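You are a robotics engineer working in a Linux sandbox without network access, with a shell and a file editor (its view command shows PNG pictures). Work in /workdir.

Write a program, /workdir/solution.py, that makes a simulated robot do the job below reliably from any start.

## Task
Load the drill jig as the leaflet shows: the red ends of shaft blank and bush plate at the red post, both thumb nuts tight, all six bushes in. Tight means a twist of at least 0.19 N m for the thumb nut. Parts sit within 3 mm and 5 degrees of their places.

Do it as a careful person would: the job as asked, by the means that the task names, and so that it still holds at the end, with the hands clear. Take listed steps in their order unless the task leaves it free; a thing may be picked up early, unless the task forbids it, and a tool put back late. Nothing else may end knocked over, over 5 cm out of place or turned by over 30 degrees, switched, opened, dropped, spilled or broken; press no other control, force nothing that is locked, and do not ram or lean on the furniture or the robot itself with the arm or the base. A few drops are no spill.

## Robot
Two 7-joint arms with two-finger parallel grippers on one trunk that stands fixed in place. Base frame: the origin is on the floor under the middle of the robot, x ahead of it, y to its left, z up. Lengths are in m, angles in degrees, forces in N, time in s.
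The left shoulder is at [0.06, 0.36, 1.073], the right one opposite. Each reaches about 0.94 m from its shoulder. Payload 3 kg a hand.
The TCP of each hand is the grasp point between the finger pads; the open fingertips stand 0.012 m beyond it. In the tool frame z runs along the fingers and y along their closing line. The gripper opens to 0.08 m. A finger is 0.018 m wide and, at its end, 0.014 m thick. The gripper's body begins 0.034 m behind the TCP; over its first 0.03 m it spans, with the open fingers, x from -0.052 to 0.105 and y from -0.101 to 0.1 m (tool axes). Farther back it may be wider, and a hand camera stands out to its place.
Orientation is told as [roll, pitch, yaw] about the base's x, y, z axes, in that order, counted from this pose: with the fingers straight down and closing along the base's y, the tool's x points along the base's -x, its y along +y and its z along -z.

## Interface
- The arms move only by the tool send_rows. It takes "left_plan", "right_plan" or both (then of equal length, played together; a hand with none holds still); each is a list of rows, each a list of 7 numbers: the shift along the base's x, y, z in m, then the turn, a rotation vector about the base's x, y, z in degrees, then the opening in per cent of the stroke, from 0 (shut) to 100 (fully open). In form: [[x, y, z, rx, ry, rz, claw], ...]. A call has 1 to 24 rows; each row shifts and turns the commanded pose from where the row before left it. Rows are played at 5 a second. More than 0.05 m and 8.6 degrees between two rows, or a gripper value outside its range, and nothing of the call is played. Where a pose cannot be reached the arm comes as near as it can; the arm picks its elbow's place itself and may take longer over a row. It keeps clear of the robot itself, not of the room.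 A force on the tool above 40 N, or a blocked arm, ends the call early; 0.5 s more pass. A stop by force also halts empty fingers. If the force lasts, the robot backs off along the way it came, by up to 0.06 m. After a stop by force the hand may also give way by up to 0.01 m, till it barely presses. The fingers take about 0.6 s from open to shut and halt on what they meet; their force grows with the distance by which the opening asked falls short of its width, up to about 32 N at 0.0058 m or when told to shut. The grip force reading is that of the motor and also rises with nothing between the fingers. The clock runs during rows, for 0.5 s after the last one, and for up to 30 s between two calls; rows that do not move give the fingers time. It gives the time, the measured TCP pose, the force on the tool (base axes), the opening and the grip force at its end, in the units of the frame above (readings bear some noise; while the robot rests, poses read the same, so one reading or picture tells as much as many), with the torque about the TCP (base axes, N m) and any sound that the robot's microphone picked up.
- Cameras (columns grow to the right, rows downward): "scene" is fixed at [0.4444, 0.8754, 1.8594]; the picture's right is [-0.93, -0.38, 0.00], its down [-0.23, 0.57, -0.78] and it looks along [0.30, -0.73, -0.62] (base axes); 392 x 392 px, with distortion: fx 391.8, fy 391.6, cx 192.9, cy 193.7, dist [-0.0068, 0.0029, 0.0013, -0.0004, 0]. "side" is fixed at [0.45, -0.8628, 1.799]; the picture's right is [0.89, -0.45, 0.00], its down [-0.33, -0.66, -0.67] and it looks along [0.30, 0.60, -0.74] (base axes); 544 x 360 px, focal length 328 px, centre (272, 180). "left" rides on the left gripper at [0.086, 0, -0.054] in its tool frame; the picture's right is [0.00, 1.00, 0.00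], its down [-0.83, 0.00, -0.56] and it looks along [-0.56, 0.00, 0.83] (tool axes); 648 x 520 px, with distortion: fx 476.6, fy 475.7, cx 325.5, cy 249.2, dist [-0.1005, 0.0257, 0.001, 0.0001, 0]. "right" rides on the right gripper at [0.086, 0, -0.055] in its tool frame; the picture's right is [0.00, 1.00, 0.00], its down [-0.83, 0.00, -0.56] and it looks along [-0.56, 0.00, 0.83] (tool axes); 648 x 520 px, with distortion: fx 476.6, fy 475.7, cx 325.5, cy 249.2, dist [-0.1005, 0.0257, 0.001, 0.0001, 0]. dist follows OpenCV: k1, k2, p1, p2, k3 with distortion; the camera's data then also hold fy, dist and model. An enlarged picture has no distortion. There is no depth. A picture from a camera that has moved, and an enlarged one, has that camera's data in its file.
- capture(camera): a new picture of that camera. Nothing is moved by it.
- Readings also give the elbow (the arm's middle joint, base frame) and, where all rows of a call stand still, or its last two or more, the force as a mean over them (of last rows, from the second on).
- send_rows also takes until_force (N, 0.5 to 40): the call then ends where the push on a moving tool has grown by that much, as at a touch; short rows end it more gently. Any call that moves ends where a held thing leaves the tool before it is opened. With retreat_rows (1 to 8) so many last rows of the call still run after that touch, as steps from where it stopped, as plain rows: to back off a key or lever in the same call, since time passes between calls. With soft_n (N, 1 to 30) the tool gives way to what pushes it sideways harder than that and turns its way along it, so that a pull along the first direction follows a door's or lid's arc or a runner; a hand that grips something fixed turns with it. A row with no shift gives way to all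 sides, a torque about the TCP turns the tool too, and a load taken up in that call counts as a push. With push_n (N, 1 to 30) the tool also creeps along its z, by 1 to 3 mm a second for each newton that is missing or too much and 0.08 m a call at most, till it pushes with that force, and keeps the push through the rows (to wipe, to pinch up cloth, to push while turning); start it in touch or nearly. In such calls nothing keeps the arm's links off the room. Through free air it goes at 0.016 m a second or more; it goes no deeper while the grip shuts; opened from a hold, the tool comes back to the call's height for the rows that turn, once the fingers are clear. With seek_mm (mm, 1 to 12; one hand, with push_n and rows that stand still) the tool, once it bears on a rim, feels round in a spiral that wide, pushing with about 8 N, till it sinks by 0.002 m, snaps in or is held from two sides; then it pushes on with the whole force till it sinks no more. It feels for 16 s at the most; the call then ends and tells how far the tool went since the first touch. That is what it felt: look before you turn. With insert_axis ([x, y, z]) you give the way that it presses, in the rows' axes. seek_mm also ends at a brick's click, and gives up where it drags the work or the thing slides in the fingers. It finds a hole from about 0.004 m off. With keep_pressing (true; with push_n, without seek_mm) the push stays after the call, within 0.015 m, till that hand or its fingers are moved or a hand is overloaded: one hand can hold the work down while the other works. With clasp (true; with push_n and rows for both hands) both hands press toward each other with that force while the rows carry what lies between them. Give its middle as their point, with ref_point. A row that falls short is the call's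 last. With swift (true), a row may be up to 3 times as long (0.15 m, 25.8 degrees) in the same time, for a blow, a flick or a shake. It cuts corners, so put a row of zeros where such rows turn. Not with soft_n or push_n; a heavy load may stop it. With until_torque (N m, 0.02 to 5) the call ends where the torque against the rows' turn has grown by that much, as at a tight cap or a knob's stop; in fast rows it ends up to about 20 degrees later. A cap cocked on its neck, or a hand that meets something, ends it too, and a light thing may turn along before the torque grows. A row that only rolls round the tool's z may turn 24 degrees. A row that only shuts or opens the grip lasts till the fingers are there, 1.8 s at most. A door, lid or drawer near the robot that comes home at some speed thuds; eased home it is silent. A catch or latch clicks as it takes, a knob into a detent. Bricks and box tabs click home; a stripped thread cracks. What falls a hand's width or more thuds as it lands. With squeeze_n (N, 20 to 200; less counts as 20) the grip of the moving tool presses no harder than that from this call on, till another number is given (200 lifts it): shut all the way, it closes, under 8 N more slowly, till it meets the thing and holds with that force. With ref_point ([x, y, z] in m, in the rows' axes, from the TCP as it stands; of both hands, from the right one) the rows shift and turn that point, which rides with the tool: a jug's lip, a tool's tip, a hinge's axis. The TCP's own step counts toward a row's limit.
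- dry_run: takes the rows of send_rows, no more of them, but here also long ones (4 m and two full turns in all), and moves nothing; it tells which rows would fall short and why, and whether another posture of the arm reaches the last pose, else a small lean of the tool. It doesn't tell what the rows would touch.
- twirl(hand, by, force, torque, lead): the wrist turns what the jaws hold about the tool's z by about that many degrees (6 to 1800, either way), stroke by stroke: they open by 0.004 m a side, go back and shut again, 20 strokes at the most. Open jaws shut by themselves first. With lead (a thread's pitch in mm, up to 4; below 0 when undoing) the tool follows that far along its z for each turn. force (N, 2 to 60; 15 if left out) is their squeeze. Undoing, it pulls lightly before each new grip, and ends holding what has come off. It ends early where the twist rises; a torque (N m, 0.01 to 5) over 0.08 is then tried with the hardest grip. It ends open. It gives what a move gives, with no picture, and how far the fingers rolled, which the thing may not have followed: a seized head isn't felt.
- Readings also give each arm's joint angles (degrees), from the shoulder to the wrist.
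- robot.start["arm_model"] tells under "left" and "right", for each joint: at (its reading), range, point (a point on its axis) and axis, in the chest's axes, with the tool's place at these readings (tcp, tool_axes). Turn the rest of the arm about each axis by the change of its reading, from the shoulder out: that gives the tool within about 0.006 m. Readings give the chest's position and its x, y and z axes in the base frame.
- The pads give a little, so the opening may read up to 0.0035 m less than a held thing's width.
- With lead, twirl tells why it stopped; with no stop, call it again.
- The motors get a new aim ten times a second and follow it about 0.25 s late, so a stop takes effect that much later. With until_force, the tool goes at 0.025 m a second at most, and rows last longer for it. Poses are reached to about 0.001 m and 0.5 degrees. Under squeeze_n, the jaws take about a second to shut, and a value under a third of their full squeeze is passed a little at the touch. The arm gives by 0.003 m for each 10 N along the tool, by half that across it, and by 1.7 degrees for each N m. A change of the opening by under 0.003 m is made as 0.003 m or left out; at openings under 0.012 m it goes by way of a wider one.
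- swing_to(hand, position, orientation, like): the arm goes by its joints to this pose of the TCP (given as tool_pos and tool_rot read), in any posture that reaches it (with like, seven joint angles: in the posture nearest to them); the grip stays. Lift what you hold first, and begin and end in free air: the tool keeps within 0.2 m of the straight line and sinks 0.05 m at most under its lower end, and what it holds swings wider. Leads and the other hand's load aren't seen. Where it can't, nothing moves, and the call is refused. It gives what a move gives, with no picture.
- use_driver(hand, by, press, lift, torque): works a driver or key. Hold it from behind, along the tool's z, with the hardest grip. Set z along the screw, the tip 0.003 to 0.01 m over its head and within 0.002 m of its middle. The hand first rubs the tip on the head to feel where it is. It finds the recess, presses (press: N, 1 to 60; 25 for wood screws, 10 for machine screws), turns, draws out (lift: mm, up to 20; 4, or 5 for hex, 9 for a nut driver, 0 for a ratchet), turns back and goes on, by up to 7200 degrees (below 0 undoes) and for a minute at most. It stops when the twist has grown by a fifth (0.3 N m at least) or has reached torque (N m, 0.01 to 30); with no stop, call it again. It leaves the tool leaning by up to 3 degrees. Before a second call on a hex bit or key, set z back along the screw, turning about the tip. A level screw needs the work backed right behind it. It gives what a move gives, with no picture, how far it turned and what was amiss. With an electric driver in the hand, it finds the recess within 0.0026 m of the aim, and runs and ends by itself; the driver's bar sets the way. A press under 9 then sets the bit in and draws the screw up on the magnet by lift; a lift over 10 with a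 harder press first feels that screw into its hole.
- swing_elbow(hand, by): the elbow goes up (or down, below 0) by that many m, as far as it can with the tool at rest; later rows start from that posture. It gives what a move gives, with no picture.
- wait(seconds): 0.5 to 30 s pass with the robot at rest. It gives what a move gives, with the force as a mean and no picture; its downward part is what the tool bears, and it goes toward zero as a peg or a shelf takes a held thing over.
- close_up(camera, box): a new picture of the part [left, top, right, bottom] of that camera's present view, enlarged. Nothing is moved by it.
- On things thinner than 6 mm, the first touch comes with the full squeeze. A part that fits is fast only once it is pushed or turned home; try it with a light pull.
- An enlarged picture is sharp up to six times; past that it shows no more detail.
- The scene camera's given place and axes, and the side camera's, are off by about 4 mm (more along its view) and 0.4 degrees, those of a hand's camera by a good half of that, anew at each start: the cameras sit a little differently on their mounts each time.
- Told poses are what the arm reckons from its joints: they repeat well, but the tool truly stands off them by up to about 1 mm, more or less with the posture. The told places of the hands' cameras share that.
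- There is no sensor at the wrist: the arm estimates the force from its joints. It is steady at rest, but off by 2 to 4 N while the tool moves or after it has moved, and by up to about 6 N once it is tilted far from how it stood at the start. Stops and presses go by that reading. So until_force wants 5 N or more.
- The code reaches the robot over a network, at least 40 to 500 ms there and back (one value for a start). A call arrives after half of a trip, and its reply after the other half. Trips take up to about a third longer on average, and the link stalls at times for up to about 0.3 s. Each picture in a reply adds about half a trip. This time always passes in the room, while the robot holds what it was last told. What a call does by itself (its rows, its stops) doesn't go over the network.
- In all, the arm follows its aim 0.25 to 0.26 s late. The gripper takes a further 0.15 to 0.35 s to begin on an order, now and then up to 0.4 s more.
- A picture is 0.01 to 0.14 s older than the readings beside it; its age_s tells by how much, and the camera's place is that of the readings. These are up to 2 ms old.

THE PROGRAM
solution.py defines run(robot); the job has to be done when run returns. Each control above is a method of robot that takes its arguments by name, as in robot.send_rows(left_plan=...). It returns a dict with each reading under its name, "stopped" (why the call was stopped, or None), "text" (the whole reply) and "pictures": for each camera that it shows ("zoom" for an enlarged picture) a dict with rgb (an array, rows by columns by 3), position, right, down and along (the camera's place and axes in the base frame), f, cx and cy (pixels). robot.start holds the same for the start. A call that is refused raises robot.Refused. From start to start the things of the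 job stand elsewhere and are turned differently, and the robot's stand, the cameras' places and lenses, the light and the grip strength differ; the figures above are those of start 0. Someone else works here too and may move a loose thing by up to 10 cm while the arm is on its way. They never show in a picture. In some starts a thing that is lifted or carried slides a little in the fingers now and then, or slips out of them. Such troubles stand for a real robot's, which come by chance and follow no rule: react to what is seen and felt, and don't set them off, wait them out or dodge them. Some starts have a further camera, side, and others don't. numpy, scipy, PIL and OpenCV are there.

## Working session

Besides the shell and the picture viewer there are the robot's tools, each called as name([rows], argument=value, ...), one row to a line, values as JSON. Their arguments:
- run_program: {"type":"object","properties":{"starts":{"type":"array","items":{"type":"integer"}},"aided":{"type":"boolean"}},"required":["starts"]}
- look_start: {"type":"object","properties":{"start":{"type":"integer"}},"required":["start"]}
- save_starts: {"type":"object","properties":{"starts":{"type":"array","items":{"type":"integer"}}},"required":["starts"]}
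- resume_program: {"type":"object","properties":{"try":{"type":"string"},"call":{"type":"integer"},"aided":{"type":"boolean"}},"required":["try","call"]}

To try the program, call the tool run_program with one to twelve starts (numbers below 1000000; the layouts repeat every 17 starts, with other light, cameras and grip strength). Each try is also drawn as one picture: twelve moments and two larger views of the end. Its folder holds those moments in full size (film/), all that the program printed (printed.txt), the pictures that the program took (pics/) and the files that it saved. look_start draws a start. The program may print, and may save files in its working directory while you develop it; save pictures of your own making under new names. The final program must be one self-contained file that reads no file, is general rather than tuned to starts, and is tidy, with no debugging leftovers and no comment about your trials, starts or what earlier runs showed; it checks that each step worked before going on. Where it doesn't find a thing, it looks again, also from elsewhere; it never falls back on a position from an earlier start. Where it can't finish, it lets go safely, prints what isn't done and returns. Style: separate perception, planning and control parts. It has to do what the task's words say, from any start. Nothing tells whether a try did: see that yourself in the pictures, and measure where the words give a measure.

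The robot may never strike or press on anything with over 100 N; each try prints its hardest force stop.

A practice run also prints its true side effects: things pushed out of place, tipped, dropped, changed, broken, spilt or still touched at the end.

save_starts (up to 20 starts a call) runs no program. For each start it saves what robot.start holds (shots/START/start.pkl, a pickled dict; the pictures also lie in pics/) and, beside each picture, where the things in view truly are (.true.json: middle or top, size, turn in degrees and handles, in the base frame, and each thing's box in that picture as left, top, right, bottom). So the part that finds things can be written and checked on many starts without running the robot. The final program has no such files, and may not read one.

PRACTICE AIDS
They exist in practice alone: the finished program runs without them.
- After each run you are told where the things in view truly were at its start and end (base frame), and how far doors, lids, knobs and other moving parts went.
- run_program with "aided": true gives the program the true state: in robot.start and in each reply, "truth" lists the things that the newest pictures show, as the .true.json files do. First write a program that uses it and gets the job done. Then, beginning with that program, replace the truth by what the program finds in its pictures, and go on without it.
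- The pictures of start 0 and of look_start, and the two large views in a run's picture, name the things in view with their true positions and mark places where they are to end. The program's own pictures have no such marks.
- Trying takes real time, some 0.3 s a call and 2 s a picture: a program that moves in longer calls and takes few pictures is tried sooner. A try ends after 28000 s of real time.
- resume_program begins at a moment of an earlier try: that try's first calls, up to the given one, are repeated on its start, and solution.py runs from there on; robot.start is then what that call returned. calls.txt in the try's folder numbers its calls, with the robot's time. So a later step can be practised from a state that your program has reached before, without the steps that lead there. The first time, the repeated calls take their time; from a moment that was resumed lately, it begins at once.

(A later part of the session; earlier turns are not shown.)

```bash
cd /workdir && cat src/20_view.py
```

```text
# ======================================================================================
# Perception: the hand camera and the fitting of edges
# ======================================================================================

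class Camera:
    """The hand camera's lens and its place on the tool, which calibration corrects."""

    def __init__(self, picture, tool):
        self.lens = picture
        self.size = np.array(picture["rgb"].shape[1::-1])
        self.told = tool.inverse() @ Pose(picture["position"], self.axes(picture))
        self.mount = Pose(self.told.pos, self.told.rot)

    @staticmethod
    def axes(picture):
        told = np.stack([picture["right"], picture["down"], picture["along"]], axis=1)
        return Rotation.from_matrix(told).as_matrix()

    def tool_to_see(self, point, rot, distance):
        """The tool pose with these axes from which point is in the middle of the picture."""
        return Pose(point - rot @ (self.mount.pos + distance * self.mount.axis(2)), rot)

    def box_round(self, tool, points, most_zoom=4.0):
        """The part of the camera's view to enlarge so that it shows these points."""
        pixels = to_pixels(self.lens, (tool @ self.mount).local(points))
        low, high = pixels.min(axis=0), pixels.max(axis=0)
        half = self.size / 2 * np.clip(((high - low) / self.size).max(), 1 / most_zoom, 1)
        middle = np.clip((low + high) / 2, half, self.size - half)
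        return [int(v) for v in (*(middle - half), *(middle + half))]


def to_pixels(lens, points):
    depth = np.maximum(points[..., 2], 1e-4)
    x, y = np.clip(points[..., 0] / depth, -1.5, 1.5), np.clip(points[..., 1] / depth, -1.5, 1.5)
    if lens.get("dist") is not None:
        k1, k2, p1, p2, k3 = lens["dist"]
        r2 = x * x + y * y
        gain = 1 + r2 * (k1 + r2 * (k2 + r2 * k3))
        x, y = (x * gain + 2 * p1 * x * y + p2 * (r2 + 2 * x * x),
                y * gain + 2 * p2 * x * y + p1 * (r2 + 2 * y * y))
    return np.stack([lens["f"] * x + lens["cx"], lens.get("fy", lens["f"]) * y + lens["cy"]], axis=-1)


def sample(image, pixels):
    """The image's values at an array of pixel places with two leading dimensions."""
    pixels = pixels.astype(np.float32)
    return cv2.remap(image, pixels[..., 0], pixels[..., 1], cv2.INTER_LINEAR)


def finger_boxes(gap):
    """Low and high corners, in the tool's axes, of boxes that hold the two fingers."""
    parts = [((-9.3, -0.5, -8), (9.3, 15, 12)), ((-10, 7, -17), (10, 22, -8)),
             ((-11, 10, -36), (11, 27, -17))]
    boxes = []
    for part in parts:
        corners = np.array(part) * MM + gap / 2 * Y
        boxes += [corners, np.sort(corners * [1, -1, 1], axis=0)]
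    return boxes


BENCH, RED, BLUE, BRASS, PLAIN, DARK, BRIGHT = range(7)


def colour_classes(image):
    """For each pixel, from 0 to 1: is it the bench's green, red, blue, brass, none of these, and so on."""
    red, green, blue = np.moveaxis(image + 4, 2, 0)

    def lead(value, rival, least, full):
        return np.clip(((value - rival) / value - least) / (full - least), 0, 1)

    greenness = 1 - np.maximum(red, blue) / green
    on_bench = greenness > 0.12
    usual, level = (np.median(greenness[on_bench]), np.median(green[on_bench])) if on_bench.any() else (0.2, 150)
    bench = lead(green, np.maximum(red, blue), 0.35 * usual, 0.6 * usual)
    reds = lead(red, np.maximum(green, blue), 0.25, 0.4)
    blues = lead(blue, np.maximum(red, green), 0.12, 0.22)
    brass = lead(np.minimum(red, green), blue, 0.15, 0.3) * (1 - bench) * (1 - reds)
    plain = 1 - np.maximum.reduce([bench, reds, blues, brass])
    bright = np.clip((np.minimum(red, green) / level - 0.8) / 0.35, 0, 1)
    return np.stack([bench, reds, blues, brass, plain, plain * (1 - bright), plain * bright], axis=2)


class View:
    """One picture of the hand camera, with the tool's pose and opening when it was taken."""

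    def __init__(self, picture, camera, tool_pos, gap):
        self.lens, self.camera, self.gap = picture, camera, gap
        self.tool = Pose(tool_pos, camera.axes(picture) @ camera.told.rot.T)
        self.image = cv2.GaussianBlur(picture["rgb"].astype(np.float32), (0, 0), 0.8)
        self.size = np.array(self.image.shape[1::-1])

    @property
    def pose(self):
        return self.tool @ self.camera.mount

    @cached_property
    def colours(self):
        """The colour classes and, as a last layer, where the picture shows more than a finger."""
        clear = np.ones(self.image.shape[:2], np.float32)
        for box in finger_boxes(self.gap):
            corners = to_pixels(self.lens, self.camera.mount.local(block(*box, 20 * MM)))
            cv2.fillConvexPoly(clear, cv2.convexHull(corners.astype(np.int32)), 0)
        clear = cv2.erode(clear, np.ones((9, 9)))[..., None]
        return np.concatenate([colour_classes(self.image) * clear, clear], axis=2).astype(np.float32)

    def project(self, points):
        return to_pixels(self.lens, self.pose.local(points))

    def shows(self, points, border=3):
        """Which points are inside the picture and not behind a finger."""
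        pixels = self.project(points)
        shown = np.all((pixels > border) & (pixels < self.size - 1 - border), axis=-1)
        eye = self.camera.mount.pos
        rays = self.tool.local(points) - eye
        rays[np.abs(rays) < 1e-9] = 1e-9
        for low, high in finger_boxes(self.gap):
            a, b = (low - eye) / rays, (high - eye) / rays
            enters, leaves = np.minimum(a, b).max(axis=-1), np.maximum(a, b).min(axis=-1)
            shown &= (enters > leaves) | (enters > 1)
        return shown

    def match_edges(self, points, ways, reach):
        """Look across each model edge, reach metres each way, for an edge in the picture.

        Gives how far off that edge is (m; nan if there is none), and how fast a shift of the
        point along each of the base's axes moves the model edge across itself.
        """
        pixels = self.project(points)
        along = unit(self.project(points + 0.1 * MM * ways) - pixels)
        across = along[:, ::-1] * [1, -1]
        scale = self.lens["f"] / self.pose.local(points)[:, 2]
        slopes = np.stack([((self.project(points + 0.1 * MM * e) - pixels) * across).sum(axis=1)
                           for e in (X, Y, Z)], axis=1) / (0.1 * MM * scale[:, None])
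        span = max(reach * np.median(scale), 1.5)
        steps = np.arange(-round(2 * span) - 2, round(2 * span) + 3) * 0.5
        middle = pixels[:, None] + steps[None, :, None] * across[:, None]
        left, right = (sample(self.image, middle + side * along[:, None]) for side in (-1, 1))
        profile = (left + right + sample(self.image, middle)) / 3
        level = np.sqrt(profile.mean(axis=2)[:, 1:-1] + 20) / 10
        strength = np.linalg.norm(profile[:, 2:] - profile[:, :-2], axis=2) / level
        crosswise = np.linalg.norm(right - left, axis=2)[:, 2:-2] / 2 / level[:, 1:-1]
        before, at, after = strength[:, :-2], strength[:, 1:-1], strength[:, 2:]
        is_edge = (at >= before) & (at > after) & (at > 3) & (at > 1.5 * crosswise)
        score = np.where(is_edge, np.sqrt(at) * np.exp(-(steps[2:-2] / span) ** 2), 0)
        best = np.arange(len(points)), score.argmax(axis=1)
        curve = np.minimum(before[best] - 2 * at[best] + after[best], -1e-6)
        offset = steps[2:-2][best[1]] + 0.25 * (before[best] - after[best]) / curve
        return np.where(score[best] > 0, offset / scale, np.nan), slopes


class Body:
    """A shape with a pose to be fitted.

    slack says how far the pose may be off: three shifts (m) and three turns (degrees),
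    along the columns of axes and about pivot, a point of the shape.
    """

    def __init__(self, edges, pose, slack, axes=np.eye(3), pivot=(0, 0, 0), hidden=None):
        self.edges, self.pose, self.axes, self.pivot, self.hidden = edges, pose, axes, pivot, hidden
        self.slack = np.concatenate([slack[:3], np.radians(slack[3:])])
        self.support, self.seen = 0.0, 0

    def edges_in(self, view):
        edges = self.edges(self.pose.local(view.pose.pos)) + [np.empty((2, 0, 3))]
        points, ways = map(np.vstack, zip(*edges))
        points, ways = self.pose(points), ways @ self.pose.rot.T
        shown = view.shows(points)
        if self.hidden is not None:
            shown &= ~self.hidden(view.pose.pos, points)
        return points[shown], ways[shown]


def nudged(pose, step, axes, pivot):
    rot = Rotation.from_rotvec(axes @ step[3:]).as_matrix()
    return Pose(pivot + rot @ (pose.pos - pivot) + axes @ step[:3], rot @ pose.rot)


def fit_bodies(views, bodies, reaches_mm=(3, 2, 1.2, 0.8, 0.5), calibrate=False):
    """Move the bodies (and, to calibrate, the camera's mount) till their edges meet the pictures'.

    Leaves in each body how many edge points were in view and the share of them that fit.
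    """
    camera = views[0].camera
    mount_slack = np.array([6 * MM] * 3 + [0.01] * 3) * calibrate
    slack = np.concatenate([body.slack for body in bodies] + [mount_slack])
    moved = np.zeros(len(slack))
    for reach in np.array(reaches_mm) * MM:
        rows, misses, owners = [], [], []
        for view in views:
            for index, body in enumerate(bodies):
                points, ways = body.edges_in(view)
                if len(points) == 0:
                    continue
                miss, slopes = view.match_edges(points, ways, reach)
                row = np.zeros((len(points), len(bodies) + 1, 2, 3))
                arms = points - body.pose(body.pivot)
                row[:, index] = np.stack([slopes, np.cross(arms, slopes)], axis=1) @ body.axes
                arms = points - view.pose.pos
                row[:, -1] = -np.stack([slopes, np.cross(arms, slopes)], axis=1) @ view.tool.rot
                rows.append(row.reshape(len(points), -1) * slack)
                misses.append(miss)
                owners.append(np.full(len(points), index))
        if not rows:
            return
        rows, misses, owners = np.vstack(rows), np.concatenate(misses), np.concatenate(owners)
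        found, misses = np.isfinite(misses), np.nan_to_num(misses)
        step, spread = np.zeros(len(slack)), reach / 3
        for _ in range(5):
            weight = found / (spread ** 2 + (misses - rows @ step) ** 2) / 4
            normal = rows.T @ (rows * weight[:, None]) + np.eye(len(slack))
            step = np.linalg.solve(normal, rows.T @ (weight * misses) - moved)
        moved += step
        fits = found & (np.abs(misses - rows @ step) < 0.35 * MM)
        steps = (step * slack).reshape(-1, 6)
        for index, body in enumerate(bodies):
            body.pose = nudged(body.pose, steps[index], body.axes, body.pose(body.pivot))
            body.seen = int((owners == index).sum())
            body.support = fits[owners == index].sum() / max(body.seen, 1)
        camera.mount = nudged(camera.mount, steps[-1], np.eye(3), camera.mount.pos)
```

```bash
cd /workdir && cat src/30_survey.py
```

```text
# ======================================================================================
# Perception: plans of the bench, and finding things in them
# ======================================================================================

CELL = 2 * MM
TALLEST = 76 * MM
SURE_SUPPORT, LEAST_SUPPORT, LEAST_HELD_SUPPORT = 0.88, 0.5, 0.35


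class Grid:
    """Square cells over a part of the bench."""

    def __init__(self, low, high, cell=CELL):
        self.low, self.cell = np.array(low[:2], float), cell
        self.shape = tuple(np.round((np.array(high[:2]) - self.low) / cell).astype(int) + 1)
        self.places = self.low + cell * np.stack(np.indices(self.shape), axis=-1)

    def at_height(self, z):
        return np.dstack([self.places, np.full(self.shape, z)]).astype(np.float32)

    def cells_of(self, points):
        """An index of the cells under these points; those outside count to the rim."""
        cells = np.clip(np.rint((points[..., :2] - self.low) / self.cell), 0, np.array(self.shape) - 1)
        return cells[..., 0].astype(int), cells[..., 1].astype(int)


def grown(heights, margin):
    """The heights with each thing made wider by the margin."""
    reach = round(margin / CELL)
    offsets = np.indices((2 * reach + 1,) * 2) - reach
    return cv2.dilate(heights, (np.hypot(*offsets) < reach + 0.5).astype(np.uint8))


def colours_at(views, points):
    """The colour classes at these points as a mean over the views, and how many views show each."""
    total = sum(sample(view.colours, view.project(points)) for view in views)
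    return total[..., :-1] / np.maximum(total[..., -1:], 0.5), total[..., -1]


def bench_level(views, grid, levels):
    """The bench's height: the views agree best on the outlines of things about a centimetre over it."""
    def blur(z):
        colours, count = colours_at(views, grid.at_height(z + 10 * MM))
        bench = colours[count > 1.9, BENCH]
        return (bench * (1 - bench)).mean() if len(bench) > 1000 else 1.0
    return min(levels, key=blur)


def carve_heights(views, grid, bench_z):
    """How high things may stand on each cell, and which cells are on the bench.

    Space through which the views see bare bench is empty; the rest is taken for solid.
    """
    heights = np.zeros(grid.shape, np.float32)
    for height in np.arange(0, TALLEST, 3 * MM):
        colours, count = colours_at(views, grid.at_height(bench_z + height))
        empty = colours[..., BENCH] * count > np.clip(0.25 * count, 0.6, 1.5)
        if height == 0:
            bare = empty
        standing = heights > height - 2 * MM if height > VEE_HEIGHT else True
        heights[~empty & standing] = height + 1.5 * MM
    front, right = (np.argmax(share > 0.6 * share.max()) + 3 for share in (bare.mean(axis=1), bare.mean(axis=0)))
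    area = np.zeros(grid.shape, bool)
    area[front:, right:] = True
    near_rim = ~ndimage.binary_erosion(area, iterations=15, border_value=1)
    return heights * (area & ~(near_rim & bare)), area


def patch(x0, x1, y0, y1):
    return block((x0 * MM, y0 * MM, 0), (x1 * MM, y1 * MM, 0))


def ring(inner, outer):
    return disc(outer * MM, inner * MM)


def surround(x, y, near, far):
    """A band round a rectangle of these half sizes (mm)."""
    points = patch(-x - far, x + far, -y - far, y + far)
    return points[np.any(np.abs(points[:, :2]) > np.array([x + near, y + near]) * MM, axis=1)]


# What each kind looks like from above: heights at which to look, the step in yaw, the least
# score that counts, and a list of weight, colour class and region.
PATTERNS = {
    JIG: ((16,), 2, 0.6, [(0.35, PLAIN, patch(-145, 105, -25, 25)), (0.35, RED, patch(114, 143, -25, -13)),
                          (0.3, BENCH, surround(155, 33, 5, 12))]),
    PLATE: ((12,), 1.5, 0.5, [(0.4, BLUE, patch(-147, 90, -14, 14)), (0.3, RED, patch(94, 114, -14, 14)),
                              (0.3, BENCH, surround(149, 16, 3, 8))]),
    SHAFT: ((19, 5), 1.5, 0.6, [(0.3, PLAIN, patch(-123, 92, -3, 3)), (0.4, RED, patch(97, 123, -2, 2)),
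                                (0.3, BENCH, surround(15, 4, 3, 8) + 110 * MM * X)]),
    RACK: ((15,), 3, 0.6, [(0.6, DARK, patch(-50, 50, -32, 32)), (0.4, BENCH, surround(52, 34, 4, 10))]),
    STAND: ((20,), 3, 0.7, [(0.3, DARK, ring(0, 9)), (0.3, BRIGHT, ring(13, 17)),
                            (0.2, BRIGHT, patch(-15, 15, -105, 105)), (0.2, BENCH, patch(-32, -24, -110, 110)),
                            (-0.3, BENCH, patch(20, 60, -105, 105))]),
    VEE: ((30,), 15, 0.6, [(0.6, DARK, patch(-13, 13, -16, 16)), (0.4, BENCH, surround(15, 18, 8, 14))]),
    NUT: ((14,), 360, 0.35, [(0.8, BRASS, ring(0, 11)), (0.3, BRIGHT, ring(6, 11)), (-0.8, BRASS, ring(17, 21)),
                             (0.2, BENCH, ring(17, 21))]),
    BUSH: ((20, 25, 12), 360, 0.25, [(1, BRIGHT, ring(0, 7)), (-1, BRIGHT, ring(12, 15)),
                                     (-1, BRASS, ring(0, 15))]),
}


def match_pattern(kind, views, grid, bench_z, most):
    """The likeliest places of a kind of thing, best first, each as a pose on the bench and a score."""
    heights, yaw_step, least, regions = PATTERNS[kind]
    half = math.ceil(max(np.linalg.norm(points, axis=1).max() for *_, points in regions) / grid.cell)
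    stencil = Grid(-half * grid.cell * np.ones(2), half * grid.cell * np.ones(2), grid.cell)
    best, best_yaw = np.zeros(grid.shape), np.zeros(grid.shape)
    for height in heights:
        colours, _ = colours_at(views, grid.at_height(bench_z + height * MM))
        for yaw in np.arange(0, 360 / min(len(kind.spins), 2), yaw_step):
            score = 0
            for weight, colour, points in regions:
                kernel = np.zeros(stencil.shape, np.float32)
                np.add.at(kernel, stencil.cells_of(points @ turn(Z, yaw).T), weight / len(points))
                score += cv2.filter2D(colours[..., colour], -1, kernel, borderType=cv2.BORDER_CONSTANT)
            best_yaw[score > best] = yaw
            best = np.maximum(best, score)
    found = []
    while len(found) < most and best.max() > least:
        cell = np.unravel_index(best.argmax(), grid.shape)
        found.append((Pose([*grid.places[cell], bench_z], turn(Z, best_yaw[cell])), best.max()))
        best[np.linalg.norm(grid.places - grid.places[cell], axis=2) < max(0.7 * half * grid.cell, 14 * MM)] = 0
    return found


@dataclass(eq=False)
class Thing:
    """support is the share of its edges that the views of it confirm; nan if they show too little to tell."""
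    kind: Kind
    pose: Pose
    support: float = math.nan
    seated: bool = False

    @property
    def middle(self):
        return self.pose(self.kind.middle)

    @property
    def upright(self):
        return self.pose.rot[2, 2] > 0.98


def fit_thing(kind, views, pose, reaches_mm=(4, 3, 2, 1.2, 0.8, 0.5), slack=(5, 5, 1, 0, 0, 10), hidden=None):
    """The thing at the pose near this one that suits the views best. slack: mm and degrees."""
    body = Body(kind.edges, pose, np.array(slack) * [MM, MM, MM, 1, 1, 1], pivot=kind.middle, hidden=hidden)
    fit_bodies(views, [body], reaches_mm)
    return Thing(kind, body.pose, body.support if body.seen >= 12 else math.nan)


def fit_held(kind, view, hold):
    """A held thing's pose in the tool's axes, if it is near this one; it may have slid or swivelled on the pads."""
    tool, fits = view.tool, []
    slack = np.array([1 * MM, 0.3 * MM, 1.5 * MM, 0.3, 3, 0.3])
    for drop, swivel in ((0, 0), (3, 0), (0, 7), (0, -7), (3, 7), (3, -7), (6, 0)):
        start = (tool @ Pose(0 * Z, turn(Y, swivel)) @ hold).shifted(-drop * MM * Z)
        body = Body(kind.edges, start, slack, tool.rot, hold.local(6 * MM * Z))
        fit_bodies([view], [body], (2, 1.2, 0.8, 0.5))
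        fits.append((body.support - 0.1 * bool(fits), tool.inverse() @ body.pose))
        if fits[0][0] > 0.8:
            break
    support, pose = max(fits, key=lambda fit: fit[0])
    return pose if support > LEAST_HELD_SUPPORT else None


def resting_poses(kind, rest, place):
    """The poses, one for each distinct heading, of a thing that rests like this on that place."""
    rot, height = rest
    if kind.spins is ANY_SPIN and abs(rot[2, 2]) > 0.99:
        yaws = [0]
    else:
        yaws = range(0, 360 if kind is BUSH or kind is VEE and abs(rot[2, 2]) < 0.1 else 180, 30)
    rots = [turn(Z, yaw) @ rot for yaw in yaws]
    return [Pose(place + height * Z - rot @ kind.middle, rot) for rot in rots]
```

```bash
cd /workdir && cat src/40_bench.py
```

```text
class Bench:
    """What stands on the bench: the things that are known by shape, and the heights of all else."""

    def __init__(self, jig, z):
        self.jig, self.z = jig, z
        self.grid = Grid(jig.middle - [0.28, 0.44, 0], jig.middle + [0.24, 0.5, 0])
        self.things, self.surveys = [jig], 0
        self.clutter = np.zeros(self.grid.shape, np.float32)
        self.area = np.ones(self.grid.shape, bool)

    def heights_of(self, things):
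        heights = np.zeros(self.grid.shape, np.float32)
        for thing in things:
            points = thing.pose(thing.kind.skin)
            np.maximum.at(heights, self.grid.cells_of(points), points[:, 2] - self.z)
        return heights

    def heights(self, without=None):
        return np.maximum(self.clutter, self.heights_of(t for t in self.things if t is not without))

    def outline(self, things, margin):
        return grown(self.heights_of(things), margin) > 0

    def loose(self, kind):
        return [thing for thing in self.things if thing.kind is kind and not thing.seated]

    def add(self, thing):
        """Know a thing by its shape from now on, and no longer as clutter."""
        self.things.append(thing)
        self.clutter[self.outline([thing], 6 * MM)] = 0
        lone = ndimage.grey_opening(self.clutter, size=(5, 5))
        np.copyto(self.clutter, lone, where=self.outline([thing], 14 * MM))
        on_cradle = thing.kind is SHAFT and abs(thing.middle[2] - self.z - SHAFT.rests[0][1]) < 3 * MM
        if on_cradle and not self.loose(CRADLE):
            self.add(Thing(CRADLE, Pose([*thing.middle[:2], self.z], thing.pose.rot)))

    def remap(self, views):
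        """Take in the views of a survey: the heights, the roller stand and the rack."""
        heights, area = carve_heights(views, self.grid, self.z)
        if self.surveys:
            self.clutter = np.minimum(self.clutter, heights)
        else:
            self.clutter, self.area, self.things = heights, area, []
            self.add(self.jig)
            for pose, _ in match_pattern(STAND, views, self.grid, self.z, 1):
                self.add(Thing(STAND, pose))
        for pose, _ in match_pattern(RACK, views, self.grid, self.z, 1):
            self.things = [thing for thing in self.things if thing.kind is not RACK]
            self.add(fit_thing(RACK, views, pose))

    def floor_under(self, place):
        """The height of the bench, or of the flat thing that lies on it, at a place."""
        floors = self.heights_of(thing for thing in self.things if thing.kind in (JIG, RACK, STAND, PLATE))
        return self.z + floors[self.grid.cells_of(place)]

    def hidden_by_others(self, thing=None):
        """A test of which points the other known things hide from an eye."""
        tops = self.z + self.heights_of(other for other in self.things if other is not thing)

        def hidden(eye, points):
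            rays = points[:, None] + unit(eye - points)[:, None] * np.arange(2, 90, 2)[:, None] * MM
            return np.any(tops[self.grid.cells_of(rays)] > rays[..., 2], axis=1)
        return hidden

    def candidates(self, kind, views):
        """The unexplained places that look like this kind of thing, the likeliest first."""
        taken = self.outline([thing for thing in self.things if thing.kind is not RACK], 3 * MM)
        taken |= ndimage.grey_opening(self.clutter, size=(15, 15)) > 50 * MM
        for pose, _ in match_pattern(kind, views, self.grid, self.z, 40 if kind is BUSH else 8):
            cell = self.grid.cells_of(pose.pos)
            if self.area[cell] and not (taken[cell] and kind in SMALL_KINDS):
                yield Thing(kind, self.first_guess(kind, pose))

    def first_guess(self, kind, pose):
        rise = kind.rests[0][1] - kind.middle[2]
        in_rack = kind is BUSH and self.floor_under(pose.pos) > self.z + 10 * MM
        return pose.shifted((rise + in_rack * (RACK_HEIGHT - SHANK_LENGTH)) * Z)

    def ways_to_rest(self, thing):
        """Lists of poses that a thing seen roughly here may have, the likelier lists first."""
        kind, place = thing.kind, np.array([*thing.middle[:2], self.z])
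        if kind not in SMALL_KINDS:
            for _, height in kind.rests:
                yield [Pose(place + (height - kind.middle[2]) * Z, turn(Z, heading(thing.pose.axis(0))))]
            return
        floor = self.floor_under(place)
        if kind is BUSH and floor > self.z + 10 * MM:
            yield [Pose([*place[:2], floor - SHANK_LENGTH])]
        for rest in kind.rests:
            yield resting_poses(kind, rest, np.array([*place[:2], floor]))

    def recognise(self, thing, views):
        """The best fit of a thing to close views of it, or None if it isn't there."""
        kind, hidden, fits = thing.kind, self.hidden_by_others(thing), [Thing(thing.kind, thing.pose, 0.0)]

        def best_with(poses):
            fits.extend(fit_thing(kind, views, pose, hidden=hidden) for pose in poses)
            return max(fits, key=lambda fit: np.nan_to_num(fit.support))

        for poses in self.ways_to_rest(thing):
            best = best_with(poses)
            if best.support > SURE_SUPPORT:
                break
        if best.support <= SURE_SUPPORT and kind in SMALL_KINDS:
            best = best_with(best.pose.shifted(shift) for shift in circle(0 * Z, 7 * MM, 8)[0])
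        is_new = all(norm(other.middle - best.middle) > 12 * MM for other in self.things if other.kind is kind)
        return best if best.support > LEAST_SUPPORT and is_new else None

    def correction(self, view):
        """The small shift that takes the jig to where this view shows it: the arm errs with its posture."""
        plates = [thing for thing in self.things if thing.kind is PLATE and thing.seated]
        base = plates[0] if plates else self.jig
        hidden = self.hidden_by_others(base) if not plates else None
        seen = fit_thing(base.kind, [view], base.pose, (2, 1.2, 0.8, 0.5), (0.7, 0.7, 0.5, 0, 0, 0.15), hidden)
        return seen.pose @ base.pose.inverse() if seen.support > 0.3 else Pose(0 * Z)

    def distance_to_jig(self, thing):
        x, y, _ = abs(self.jig.pose.local(thing.middle))
        return math.hypot(max(x - POST_X, 0), y)


def locate_jig(views, rough):
    """Measure the jig and the bench's level, and calibrate the camera on the way. None if that fails."""
    grid = Grid(rough.pos - [0.1, 0.16, 0], rough.pos + [0.06, 0.16, 0])
    z = bench_level(views, grid, rough.pos[2] + np.arange(-24, 25, 3) * MM)
    grid, slack = Grid(rough.pos - [0.26, 0.3, 0], rough.pos + [0.12, 0.3, 0]), [10 * MM] * 3 + [0, 0, 3]
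    bodies = [Body(kind.edges, pose, slack) for kind in (JIG, PLATE) for pose, _ in match_pattern(kind, views, grid, z, 1)]
    if not bodies or bodies[0].edges is not JIG.edges:
        return None
    jig, guess = bodies[0], bodies[0].pose
    fit_bodies(views, bodies, (6, 5, 4, 3, 2, 1.2, 0.8, 0.5), calibrate=True)
    starts = [jig.pose] + [Pose([*guess.pos[:2], jig.pose.pos[2]], turn(Z, yaw) @ guess.rot) for yaw in (-2, 0, 2)]
    jig.pose = max((fit_thing(JIG, views, pose) for pose in starts), key=lambda fit: fit.support).pose
    fit_bodies(views, bodies, (2, 1.2, 0.8, 0.5), calibrate=True)
    return Bench(Thing(JIG, jig.pose, seated=True), jig.pose.pos[2]) if jig.support > 0.4 else None


def is_seated(thing, views, seat, bench):
    """Whether the views show the thing well within the tolerance of this seat."""
    fit = fit_thing(thing.kind, views, seat, (2, 1.2, 0.8, 0.5), (0.6, 0.6, 1.5, 1, 1, 1), bench.hidden_by_others(thing))
    return fit.support > 0.42 and norm(fit.middle - seat(thing.kind.middle)) < 2 * MM and angle_apart(fit.pose, seat) < 3
```

```bash
cd /workdir && cat src/50_plan.py
```

```text
# ======================================================================================
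# Planning: grips, clearance and reach
# ======================================================================================

STROKE, FINGER_REACH = 80 * MM, 12 * MM
ROOMS_TO_PICK, ROOM_TO_LET_GO = ((4 * MM, 0.0), (2 * MM, 2.5)), 2.2 * MM
# Coming closer to something than a margin, and lower over it than the headroom, costs that much.
MARGINS, MARGIN_COSTS = np.array([12, 8, 4, 2, 0]) * MM, np.array([0.5, 1.5, 4.0, 14.0, math.inf])
FINGER_HEADROOM, BODY_HEADROOM = 0.9 * MM, np.array([8, 6, 4, 2.5, 1.5]) * MM
TRAVEL_HEADROOM, ROUGH_STRIDE = 12 * MM, 23
DETOUR_COST, EASY_COST, WORST_COST = 4.0, 17.0, 85.0


def hand_body():
    """Points on the palm, the camera and the wrist, in the tool's axes."""
    palm = blocks(((-20, -101, -95), (20, 101, -34.5)), step=6 * MM)
    palm[:, 0] *= np.interp(palm[:, 2], (-90 * MM, -34.5 * MM), (1.6, 1.0))
    lens = block((-13 * MM, -13 * MM, -25 * MM), (13 * MM, 13 * MM, 0), 5 * MM) @ turn(Y, -34).T
    rest = blocks(((-53, -16, -80), (-29, 16, -45)), ((25, -13, -90), (80, 13, -63)), step=6 * MM)
    return np.vstack([palm, lens + [84 * MM, 0, -56 * MM], rest, drum(45 * MM, -0.2, -0.105, 12 * MM)])


HAND_BODY = hand_body()
FINGERS = np.vstack([block(*box, 3.5 * MM) for box in finger_boxes(2 * MM)])
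FINGER_SHIFTS = np.sign(FINGERS) * Y / 2


def finger_skin(gap, stride=1):
    """Points on the fingers at an opening, or at each of an array of openings."""
    return FINGERS[::stride] + np.multiply.outer(gap - 2 * MM, FINGER_SHIFTS[::stride])


@dataclass(eq=False)
class Grip:
    """A way to hold a thing: the tool's pose in the thing's axes, and the width between the pads.

    With sweep, the tool stands that far off the thing's middle, and the fingers draw it in.
    A grip that isn't firm may let the thing swivel, and serves only to carry it to a free spot.
    """
    tool: Pose
    width: float
    cost: float
    sweep: float = 0.0
    firm: bool = True

    def gap(self, room):
        return self.width + 2 * (self.sweep + room)

    def gaps(self, room):
        """The openings that the fingers go through as they close."""
        return np.linspace(self.gap(room), self.width, 2 if np.max(self.sweep) > 3 * MM else 1)


def round_grips(radius, z0, z1):
    """Grips across a round wall that reaches from z0 to z1."""
    wall = np.linspace(z0, z1, 20)[:, None] * Z
    tilts = [0] + [side * tilt for tilt in (6, 12, 21, 30, 38, 45, 52, 69, 90, 135, 180) for side in (1, -1)]
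    for tilt, back, aside in product(tilts, np.arange(2, 13, 1.5), (0, 3, -3, 6, -6, 8.5, -8.5)):
        rot = hand_rot(0, tilt)
        tool = Pose(wall.mean(axis=0) - rot @ [aside * MM, 0, back * MM], rot)
        x, _, z = tool.local(wall).T / MM
        held = ((np.abs(x) < 8.6) & (z < 11.6)).mean() * (z1 - z0) / MM
        if held > 4.2:
            cost = 0.25 * max(8 - held, 0) ** 2 + min(abs(tilt) / 15, 3) + abs(aside) / 4 + 0.1 * abs(back - 6.5)
            yield Grip(tool, 2 * radius, cost)


def vee_grips():
    for yaw, half, cost in ((0, VEE_HALF[1], 0), (90, VEE_HALF[0], 2)):
        for tilt, back, aside in product(range(-180, 180, 5), (8, 11, 14, 17), (0, 5, -5)):
            rot = hand_rot(yaw, tilt)
            tool = Pose(VEE.middle - rot @ [aside * MM, 0, back * MM], rot)
            shallow = 0.05 * (back - 10) ** 2
            yield Grip(tool, 2 * half, cost + shallow + abs(aside) / 4 + min(abs(tilt) / 3, 12))


def bar_grips(heights_mm, width):
    for yaw, along, (index, height) in product((0, 180), (0, 12, -12, 24, -24), enumerate(heights_mm)):
        yield Grip(Pose([along * MM, 0, height * MM], hand_rot(yaw)), width, abs(along) / 12 + index ** 2)


def pinches(thing, rot, draws, count=80):
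    """A stack of grips on a light thing, with the tool turned like this; the tools are in the base frame."""
    points = thing.pose(thing.kind.skin) @ rot
    low, high = points[:, 1].min(), points[:, 1].max()
    patches = points[points[:, 1] < low + 0.15 * MM], points[points[:, 1] > high - 0.15 * MM]
    ends = [patch.mean(axis=0) for patch in patches]
    aside, back, sweep = draws.uniform(-1, 1, (3, count))
    sweep *= abs(sweep) * (5 if thing.upright else 10) * MM
    tcps = (ends[0] + ends[1]) / 2 + np.stack([8 * MM * aside, sweep, 6 * MM * back - 8 * MM], axis=1)
    on_pads = [np.minimum(9 * MM - abs(patch[:, :1] - tcps[:, 0]), 12 * MM - (patch[:, 2:] - tcps[:, 2]))
               for patch in patches]
    inside = np.minimum(*(on_pad.max(axis=0) for on_pad in on_pads)) / MM
    cost = 4 + angle_between(ends[1] - ends[0], Y) / 8 + angle_between(rot[:, 2], -Z) / 15 + abs(sweep) / (3 * MM)
    cost += np.where(inside > 1.5, 0.4 * np.maximum(4 - inside, 0) ** 2, math.inf)
    return Grip(Pose(tcps @ rot.T, [rot] * count), np.full(count, high - low), cost, abs(sweep), firm=False)


def by_cost(grips):
    return sorted(grips, key=lambda grip: grip.cost)


GRIPS = {
    VEE: by_cost(vee_grips()),
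    SHAFT: by_cost(bar_grips((4, 6.5, 8.5), 2 * SHAFT_RADIUS)),
    PLATE: by_cost(bar_grips((14.5, 17, 20), 2 * PLATE_HALF[1])),
    NUT: by_cost(round_grips(NUT_RADIUS, 1 * MM, NUT_HEIGHT - 1 * MM)),
    BUSH: by_cost(round_grips(HEAD_RADIUS, SHANK_LENGTH + 0.7 * MM, BUSH_HEIGHT - 0.7 * MM)),
}
TURNING_GRIPS = [grip for grip in GRIPS[NUT] if grip.tool.rot[2, 2] < -0.999 and abs(grip.tool.pos[0]) < 1 * MM]


@dataclass(eq=False)
class Step:
    """A step of the leaflet.

    seats are in the jig's axes, in the order to fill them. A thing first meets the jig at entry
    over its seat, is pushed in with push newtons, and may be let go any of shorts over its seat.
    """
    kind: Kind
    seats: list
    grips: list
    entry: float
    push: float
    shorts: tuple = (0.0,)


STEPS = [
    Step(VEE, [Pose([x, 0, POCKET_FLOOR]) for x in POCKET_X], GRIPS[VEE], DECK_TOP - POCKET_FLOOR, 10),
    Step(SHAFT, [Pose([0, 0, SHAFT_LEVEL])], GRIPS[SHAFT], GROOVE - 2 * MM, 7),
    Step(PLATE, [Pose([0, 0, SHOULDER_TOP])], GRIPS[PLATE], STUD_TOP - SHOULDER_TOP, 15),
    Step(NUT, [Pose([x, 0, PLATE_TOP]) for x in (POST_X, -POST_X)], TURNING_GRIPS, STUD_TOP - PLATE_TOP, 8,
         (THREAD_LENGTH,)),
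    Step(BUSH, [Pose([x, 0, PLATE_TOP - SHANK_LENGTH]) for x in BUSH_HOLE_X], GRIPS[BUSH], SHANK_LENGTH, 10,
         (0.0, 2 * MM, 4 * MM)),
]


class Reach:
    """Which tool poses suit the arm."""

    WRIST_BACK, WRIST_ASIDE, WRIST_RADIUS = 0.207, 0.088, 0.07

    def __init__(self, shoulder):
        self.shoulder = shoulder

    def wrist(self, tool):
        """Where the forearm ends."""
        along = tool.axis(2)
        behind = tool.pos - self.WRIST_BACK * along
        inward = self.shoulder - behind
        return behind + self.WRIST_ASIDE * unit(inward - (inward * along).sum(axis=-1, keepdims=True) * along)

    def middle_yaw(self, tool):
        """The yaw at which the last joint is in the middle of its range."""
        return heading(tool.pos - self.shoulder) + 45

    def angles(self, tool):
        """The tool's yaw, tilt and roll; of the yaws a full turn apart, the one that the last joint can give."""
        angles, middle = hand_angles(tool.rot), self.middle_yaw(tool)
        angles[0] = middle + wrap(angles[0] - middle)
        return angles

    def stretch(self, tool):
        return np.linalg.norm(self.wrist(tool) - self.shoulder, axis=-1)

    def between(self, start, goal, shares):
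        """Poses on the way from start to goal; it is straight unless that leads out of reach."""
        first, last = self.angles(start), self.angles(goal)
        most = max(0.68, self.stretch(start), self.stretch(goal))
        poses = [Pose(start.pos + share * (goal.pos - start.pos), hand_rot(*(first + share * (last - first))))
                 for share in shares]
        return [pose.shifted(max(self.stretch(pose) - most, 0) * unit(self.shoulder - self.wrist(pose)) * [1, 1, 0])
                for pose in poses]

    def cost(self, tool):
        stretch = self.stretch(tool)
        twist = abs(wrap(heading(tool.axis(1)) - 90 - self.middle_yaw(tool)))
        cost = np.maximum(stretch - 0.66, 0) / (10 * MM) + np.maximum(twist - 135, 0) / 10
        return np.where((0.2 < stretch) & (stretch < 0.703) & (twist < 158), cost, math.inf)

    def view_of(self, camera, point, yaw, tilt, distance):
        """A tool pose that shows point, as near to this yaw and tilt as the arm can do."""
        ways = product(range(-180, 180, 15), (0, 12, -12, 24))
        poses = [(camera.tool_to_see(point, hand_rot(yaw + more_yaw, tilt + more_tilt), distance),
                  abs(more_yaw) / 60 + abs(more_tilt) / 4) for more_yaw, more_tilt in ways]
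        pose, _ = min(poses, key=lambda way: way[1] + self.cost(way[0]))
        return pose if self.cost(pose) < math.inf else None


@dataclass(eq=False)
class Transfer:
    """A thing's way from source to target; both poses are spun to suit the grip.

    seat is the step's seat that target stands for, or None for a place on the bench.
    """
    grip: Grip
    source: Pose
    target: Pose
    seat: Pose
    room: float
    short: float
    cost: float

    @property
    def pick(self):
        return self.source @ self.grip.tool


def cost_of(transfer):
    return transfer.cost if transfer else WORST_COST


class Planner:
    """Plans for one thing among the others as they now stand."""

    def __init__(self, bench, reach, thing=None):
        self.bench, self.reach, self.thing = bench, reach, thing
        heights = bench.heights(without=thing)
        self.tops = np.stack([bench.z + grown(heights, margin) for margin in MARGINS], axis=-1)
        self.spins = np.array([turn(Z, spin) for spin in (thing.kind.spins if thing else (0,))])
        self.known_holds = {}

    def headroom(self, points):
        """For each margin, how far the lowest of these points is over what lies under it."""
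        return (points[..., 2:] - self.tops[self.bench.grid.cells_of(points)]).min(axis=-2)

    def costs_of(self, tools, gaps, stride=1):
        """How awkward each of a stack of tool poses is; infinite if it is out of reach or touches something.

        A stride over one tries only some of the hand's points, and so gives a lower bound.
        """
        lean = np.degrees(np.arccos(np.clip(-tools.rot[:, 2, 2], -1, 1)))
        costs = self.reach.cost(tools) + np.maximum(lean - 35, 0) / 10 + 5 * abs(tools.rot[:, 2, 1])
        fingers = np.concatenate([finger_skin(gap, stride) for gap in gaps], axis=-2)
        for skin, least in ((fingers, FINGER_HEADROOM), (HAND_BODY[::stride], BODY_HEADROOM)):
            points = skin @ tools.rot.transpose(0, 2, 1) + tools.pos[:, None]
            costs += np.where(self.headroom(points) < least, MARGIN_COSTS, 0).sum(axis=1)
        wrist_room = self.headroom(self.reach.wrist(tools)[:, None])[:, 0]
        return np.where(wrist_room > self.reach.WRIST_RADIUS, costs, math.inf)

    def holds(self, pose, grip, room, lift=0.0, spun=True):
        """The best spins of a pose at which the hand has room for this grip: cost, spun pose and tool pose."""
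        key = pose, grip, room, lift
        if key not in self.known_holds:
            self.known_holds[key] = list(self.find_holds(pose, grip, room, lift, spun))
        return self.known_holds[key]

    def find_holds(self, pose, grip, room, lift, spun):
        rots = pose.rot @ (self.spins if spun else self.spins[:1])
        ups = rots[:, 2] @ grip.tool.rot
        rots = rots[(abs(ups[:, 1]) < (0.08 if grip.firm else 0.55)) & (ups[:, 2] < -0.55)]
        if len(rots):
            tools = Pose(pose.pos + rots @ grip.tool.pos + lift * Z, rots @ grip.tool.rot)
            bounds = self.costs_of(tools, grip.gaps(room), ROUGH_STRIDE)
            best = [index for index in np.argsort(bounds)[:8] if bounds[index] < math.inf]
            for index, cost in zip(best, self.costs_of(tools[best], grip.gaps(room)) if best else ()):
                if cost < math.inf:
                    yield cost, Pose(pose.pos, rots[index]), tools[index]

    def transfer(self, source, goals, grips, below, avoid=()):
        """The cheapest way from source to one of the goals that costs less than below, or None.

        A goal is a cost, a pose, how far over it the thing is let go, and the seat that it is.
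        avoid lists tool poses that have failed before.
        """
        best, least = None, min((goal[0] for goal in goals), default=math.inf)
        for grip in grips:
            picks = [(grip.cost + more + cost + 10 * sum(are_alike(tool, other) for other in avoid), pose, tool, room)
                     for room, more in ROOMS_TO_PICK if grip.cost + more + least < below
                     for cost, pose, tool in self.holds(source, grip, room, spun=grip.firm)]
            picks = sorted(picks, key=lambda pick: pick[0])[:12]
            for goal_cost, pose, short, seat in goals:
                if not picks or picks[0][0] + goal_cost >= below:
                    continue
                for pick, place in product(picks, self.holds(pose, grip, ROOM_TO_LET_GO, short)):
                    twist = abs(wrap(heading(pick[2].axis(1)) - heading(place[2].axis(1))))
                    cost = pick[0] + place[0] + goal_cost + twist / 360
                    if cost < below:
                        below, best = cost, Transfer(grip, pick[1], place[1], seat, pick[3], short, cost)
        return best

    def best_pinch(self, angles, draws):
        """The roomiest pinch with the tool at this yaw, tilt and roll: its cost, a lower bound of that, and itself."""
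        stack = pinches(self.thing, hand_rot(*angles), draws)
        gaps = stack.gaps(ROOMS_TO_PICK[-1][0])
        bounds = stack.cost + self.costs_of(stack.tool, gaps, ROUGH_STRIDE)
        few = np.argsort(bounds)[:4 if bounds.min() < WORST_COST else 1]
        costs = stack.cost[few] + self.costs_of(stack.tool[few], gaps[:, few])
        index = few[costs.argmin()]
        tool = self.thing.pose.inverse() @ stack.tool[index]
        return costs.min(), bounds.min(), Grip(tool, stack.width[index], stack.cost[index], stack.sweep[index], False)

    @cached_property
    def roomy_pinches(self):
        """Pinches that have room, found by drawing many at random and then more round the best."""
        draws, found = np.random.default_rng(self.bench.surveys), []
        shares = draws.uniform(-1, 1, (2000, 3))
        tries = shares * abs(shares) ** [0, 0.5, 1] * [180, 42, 28]
        for scatter in (6, 3, 0):
            found += [(*self.best_pinch(angles, draws), angles) for angles in tries]
            found.sort(key=lambda pinch: pinch[:2])
            tries = [angles + draws.normal(0, scatter, 3) for *_, angles in found[:40] for _ in range(15)]
        return by_cost(grip for cost, _, grip, _ in found[:300] if cost < WORST_COST)

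    def free_spots(self, count=2):
        """Places on the bench that have the most room round them."""
        bench, spots = self.bench, []
        room = ndimage.distance_transform_edt((self.tops[..., -1] < bench.z + 3 * MM) & bench.area) * CELL
        away = np.linalg.norm(bench.grid.places - self.thing.middle[:2], axis=2)
        merit = np.minimum(room, 0.06) - 0.04 * away
        while len(spots) < count:
            place = bench.grid.places[np.unravel_index(merit.argmax(), merit.shape)]
            merit[np.linalg.norm(bench.grid.places - place, axis=2) < 0.06] = -1
            spots.append(np.array([*place, bench.z]))
        return spots

    def stopovers(self, step, goals, rests):
        """Goals on the bench from which the thing can go on to the goals, or can be turned further upright."""
        found = []
        for spot, rest in product(self.free_spots(), rests):
            for pose in resting_poses(step.kind, rest, spot):
                onward = self.transfer(pose, goals, step.grips, EASY_COST)
                gain = pose.rot[2, 2] - self.thing.pose.rot[2, 2]
                if onward or gain > -0.1 and not self.thing.upright:
                    found.append((onward.cost if onward else EASY_COST * (1 if gain > 0.3 else 2), pose, 0.0, None))
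        return sorted(found, key=lambda goal: goal[0])

    def goals_at(self, step, seats):
        return [(0.3 * rank + (short - step.shorts[0]) / MM, self.bench.jig.pose @ seat, short, seat)
                for rank, seat in enumerate(seats) for short in step.shorts]

    def way_in(self, step, seats, avoid=()):
        """The thing's way straight to one of the seats, or None."""
        return self.transfer(self.thing.pose, self.goals_at(step, seats), step.grips, WORST_COST, avoid)

    def way_out(self, step, seats, below=WORST_COST, avoid=()):
        """A small thing's way to a better place to start from, or None."""
        kind, source, best = step.kind, self.thing.pose, None
        goals = self.goals_at(step, seats)[:6]
        rests = sorted(kind.rests, key=lambda rest: abs(rest[0][2, 2] - source.rot[2, 2]))
        tries = [(rests[:1], False)] + [(rests[:1], True)] * (kind is not VEE) + [(rests[1:], False)] * (not self.thing.upright)
        for ways, with_pinches in tries:
            grips = self.roomy_pinches if with_pinches else GRIPS[kind]
            best = self.transfer(source, self.stopovers(step, goals, ways), grips, below, avoid) or best
            below = best.cost if best else below
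            if below < EASY_COST - DETOUR_COST:
                break
        return best

    def next_move(self, step, seats, avoid=()):
        """The thing's way to one of the seats or, where that is too awkward, by way of a free spot."""
        direct = self.way_in(step, seats, avoid)
        if step.kind not in SMALL_KINDS or cost_of(direct) < EASY_COST:
            return direct
        return self.way_out(step, seats, cost_of(direct) - DETOUR_COST * bool(direct), avoid) or direct

    def early_move(self, step):
        """A way out that the thing should take now, as the loaded jig would hem it in; or None."""
        done, later = STEPS[:STEPS.index(step)], copy.copy(self.bench)
        later.things = [thing for thing in later.things if all(thing.kind is not other.kind for other in done)]
        later.things += [Thing(other.kind, later.jig.pose @ seat) for other in done for seat in other.seats]
        cost = cost_of(Planner(later, self.reach, self.thing).next_move(step, step.seats))
        return self.way_out(step, step.seats, cost - DETOUR_COST) if cost > EASY_COST else None

    def touches(self, tool, gap):
        skin = np.vstack([finger_skin(gap), HAND_BODY])
        return self.reach.cost(tool) == math.inf or self.headroom(tool(skin))[-1] < -2 * MM

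    def place_for(self, load):
        """Where to put down a load that can't go in: on a free spot, or else where it came from."""
        source, kind = load.transfer.source, self.thing.kind
        places = []
        if kind in SMALL_KINDS:
            lowest = source(kind.skin)[:, 2].min()
            for spot, yaw in product(self.free_spots(), range(0, 360, 30)):
                pose = Pose(spot + (source.pos[2] - lowest) * Z, turn(Z, yaw) @ source.rot)
                tool = (pose @ load.hold.inverse()).shifted(2 * MM * Z)
                places.append((self.costs_of(tool[None], [load.transfer.grip.gap(ROOM_TO_LET_GO)])[0], pose))
        return min(places + [(WORST_COST, source)], key=lambda place: place[0])[1]

    def safe_height(self, tools, skin):
        """The least height of the tool at which a skin clears everything at all of these poses."""
        return max(tool.pos[2] - self.headroom(tool(skin))[0] for tool in tools) + TRAVEL_HEADROOM


def between_pads(hold, grip, kind):
    """A thing's pose in the tool's axes once the pads have centred it and turned it to lie flat on them."""
    if not grip.firm:
        return hold.shifted(-hold(kind.middle) * Y)
    touch = grip.tool(8 * MM * Z)
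    rot = shortest_turn(hold.rot @ grip.tool.axis(1), Y) @ hold.rot
    return Pose(hold(touch) * [1, 0, 1] - rot @ touch, rot)


def are_alike(a, b):
    return norm(a.pos - b.pos) < 8 * MM and angle_apart(a, b) < 25
```

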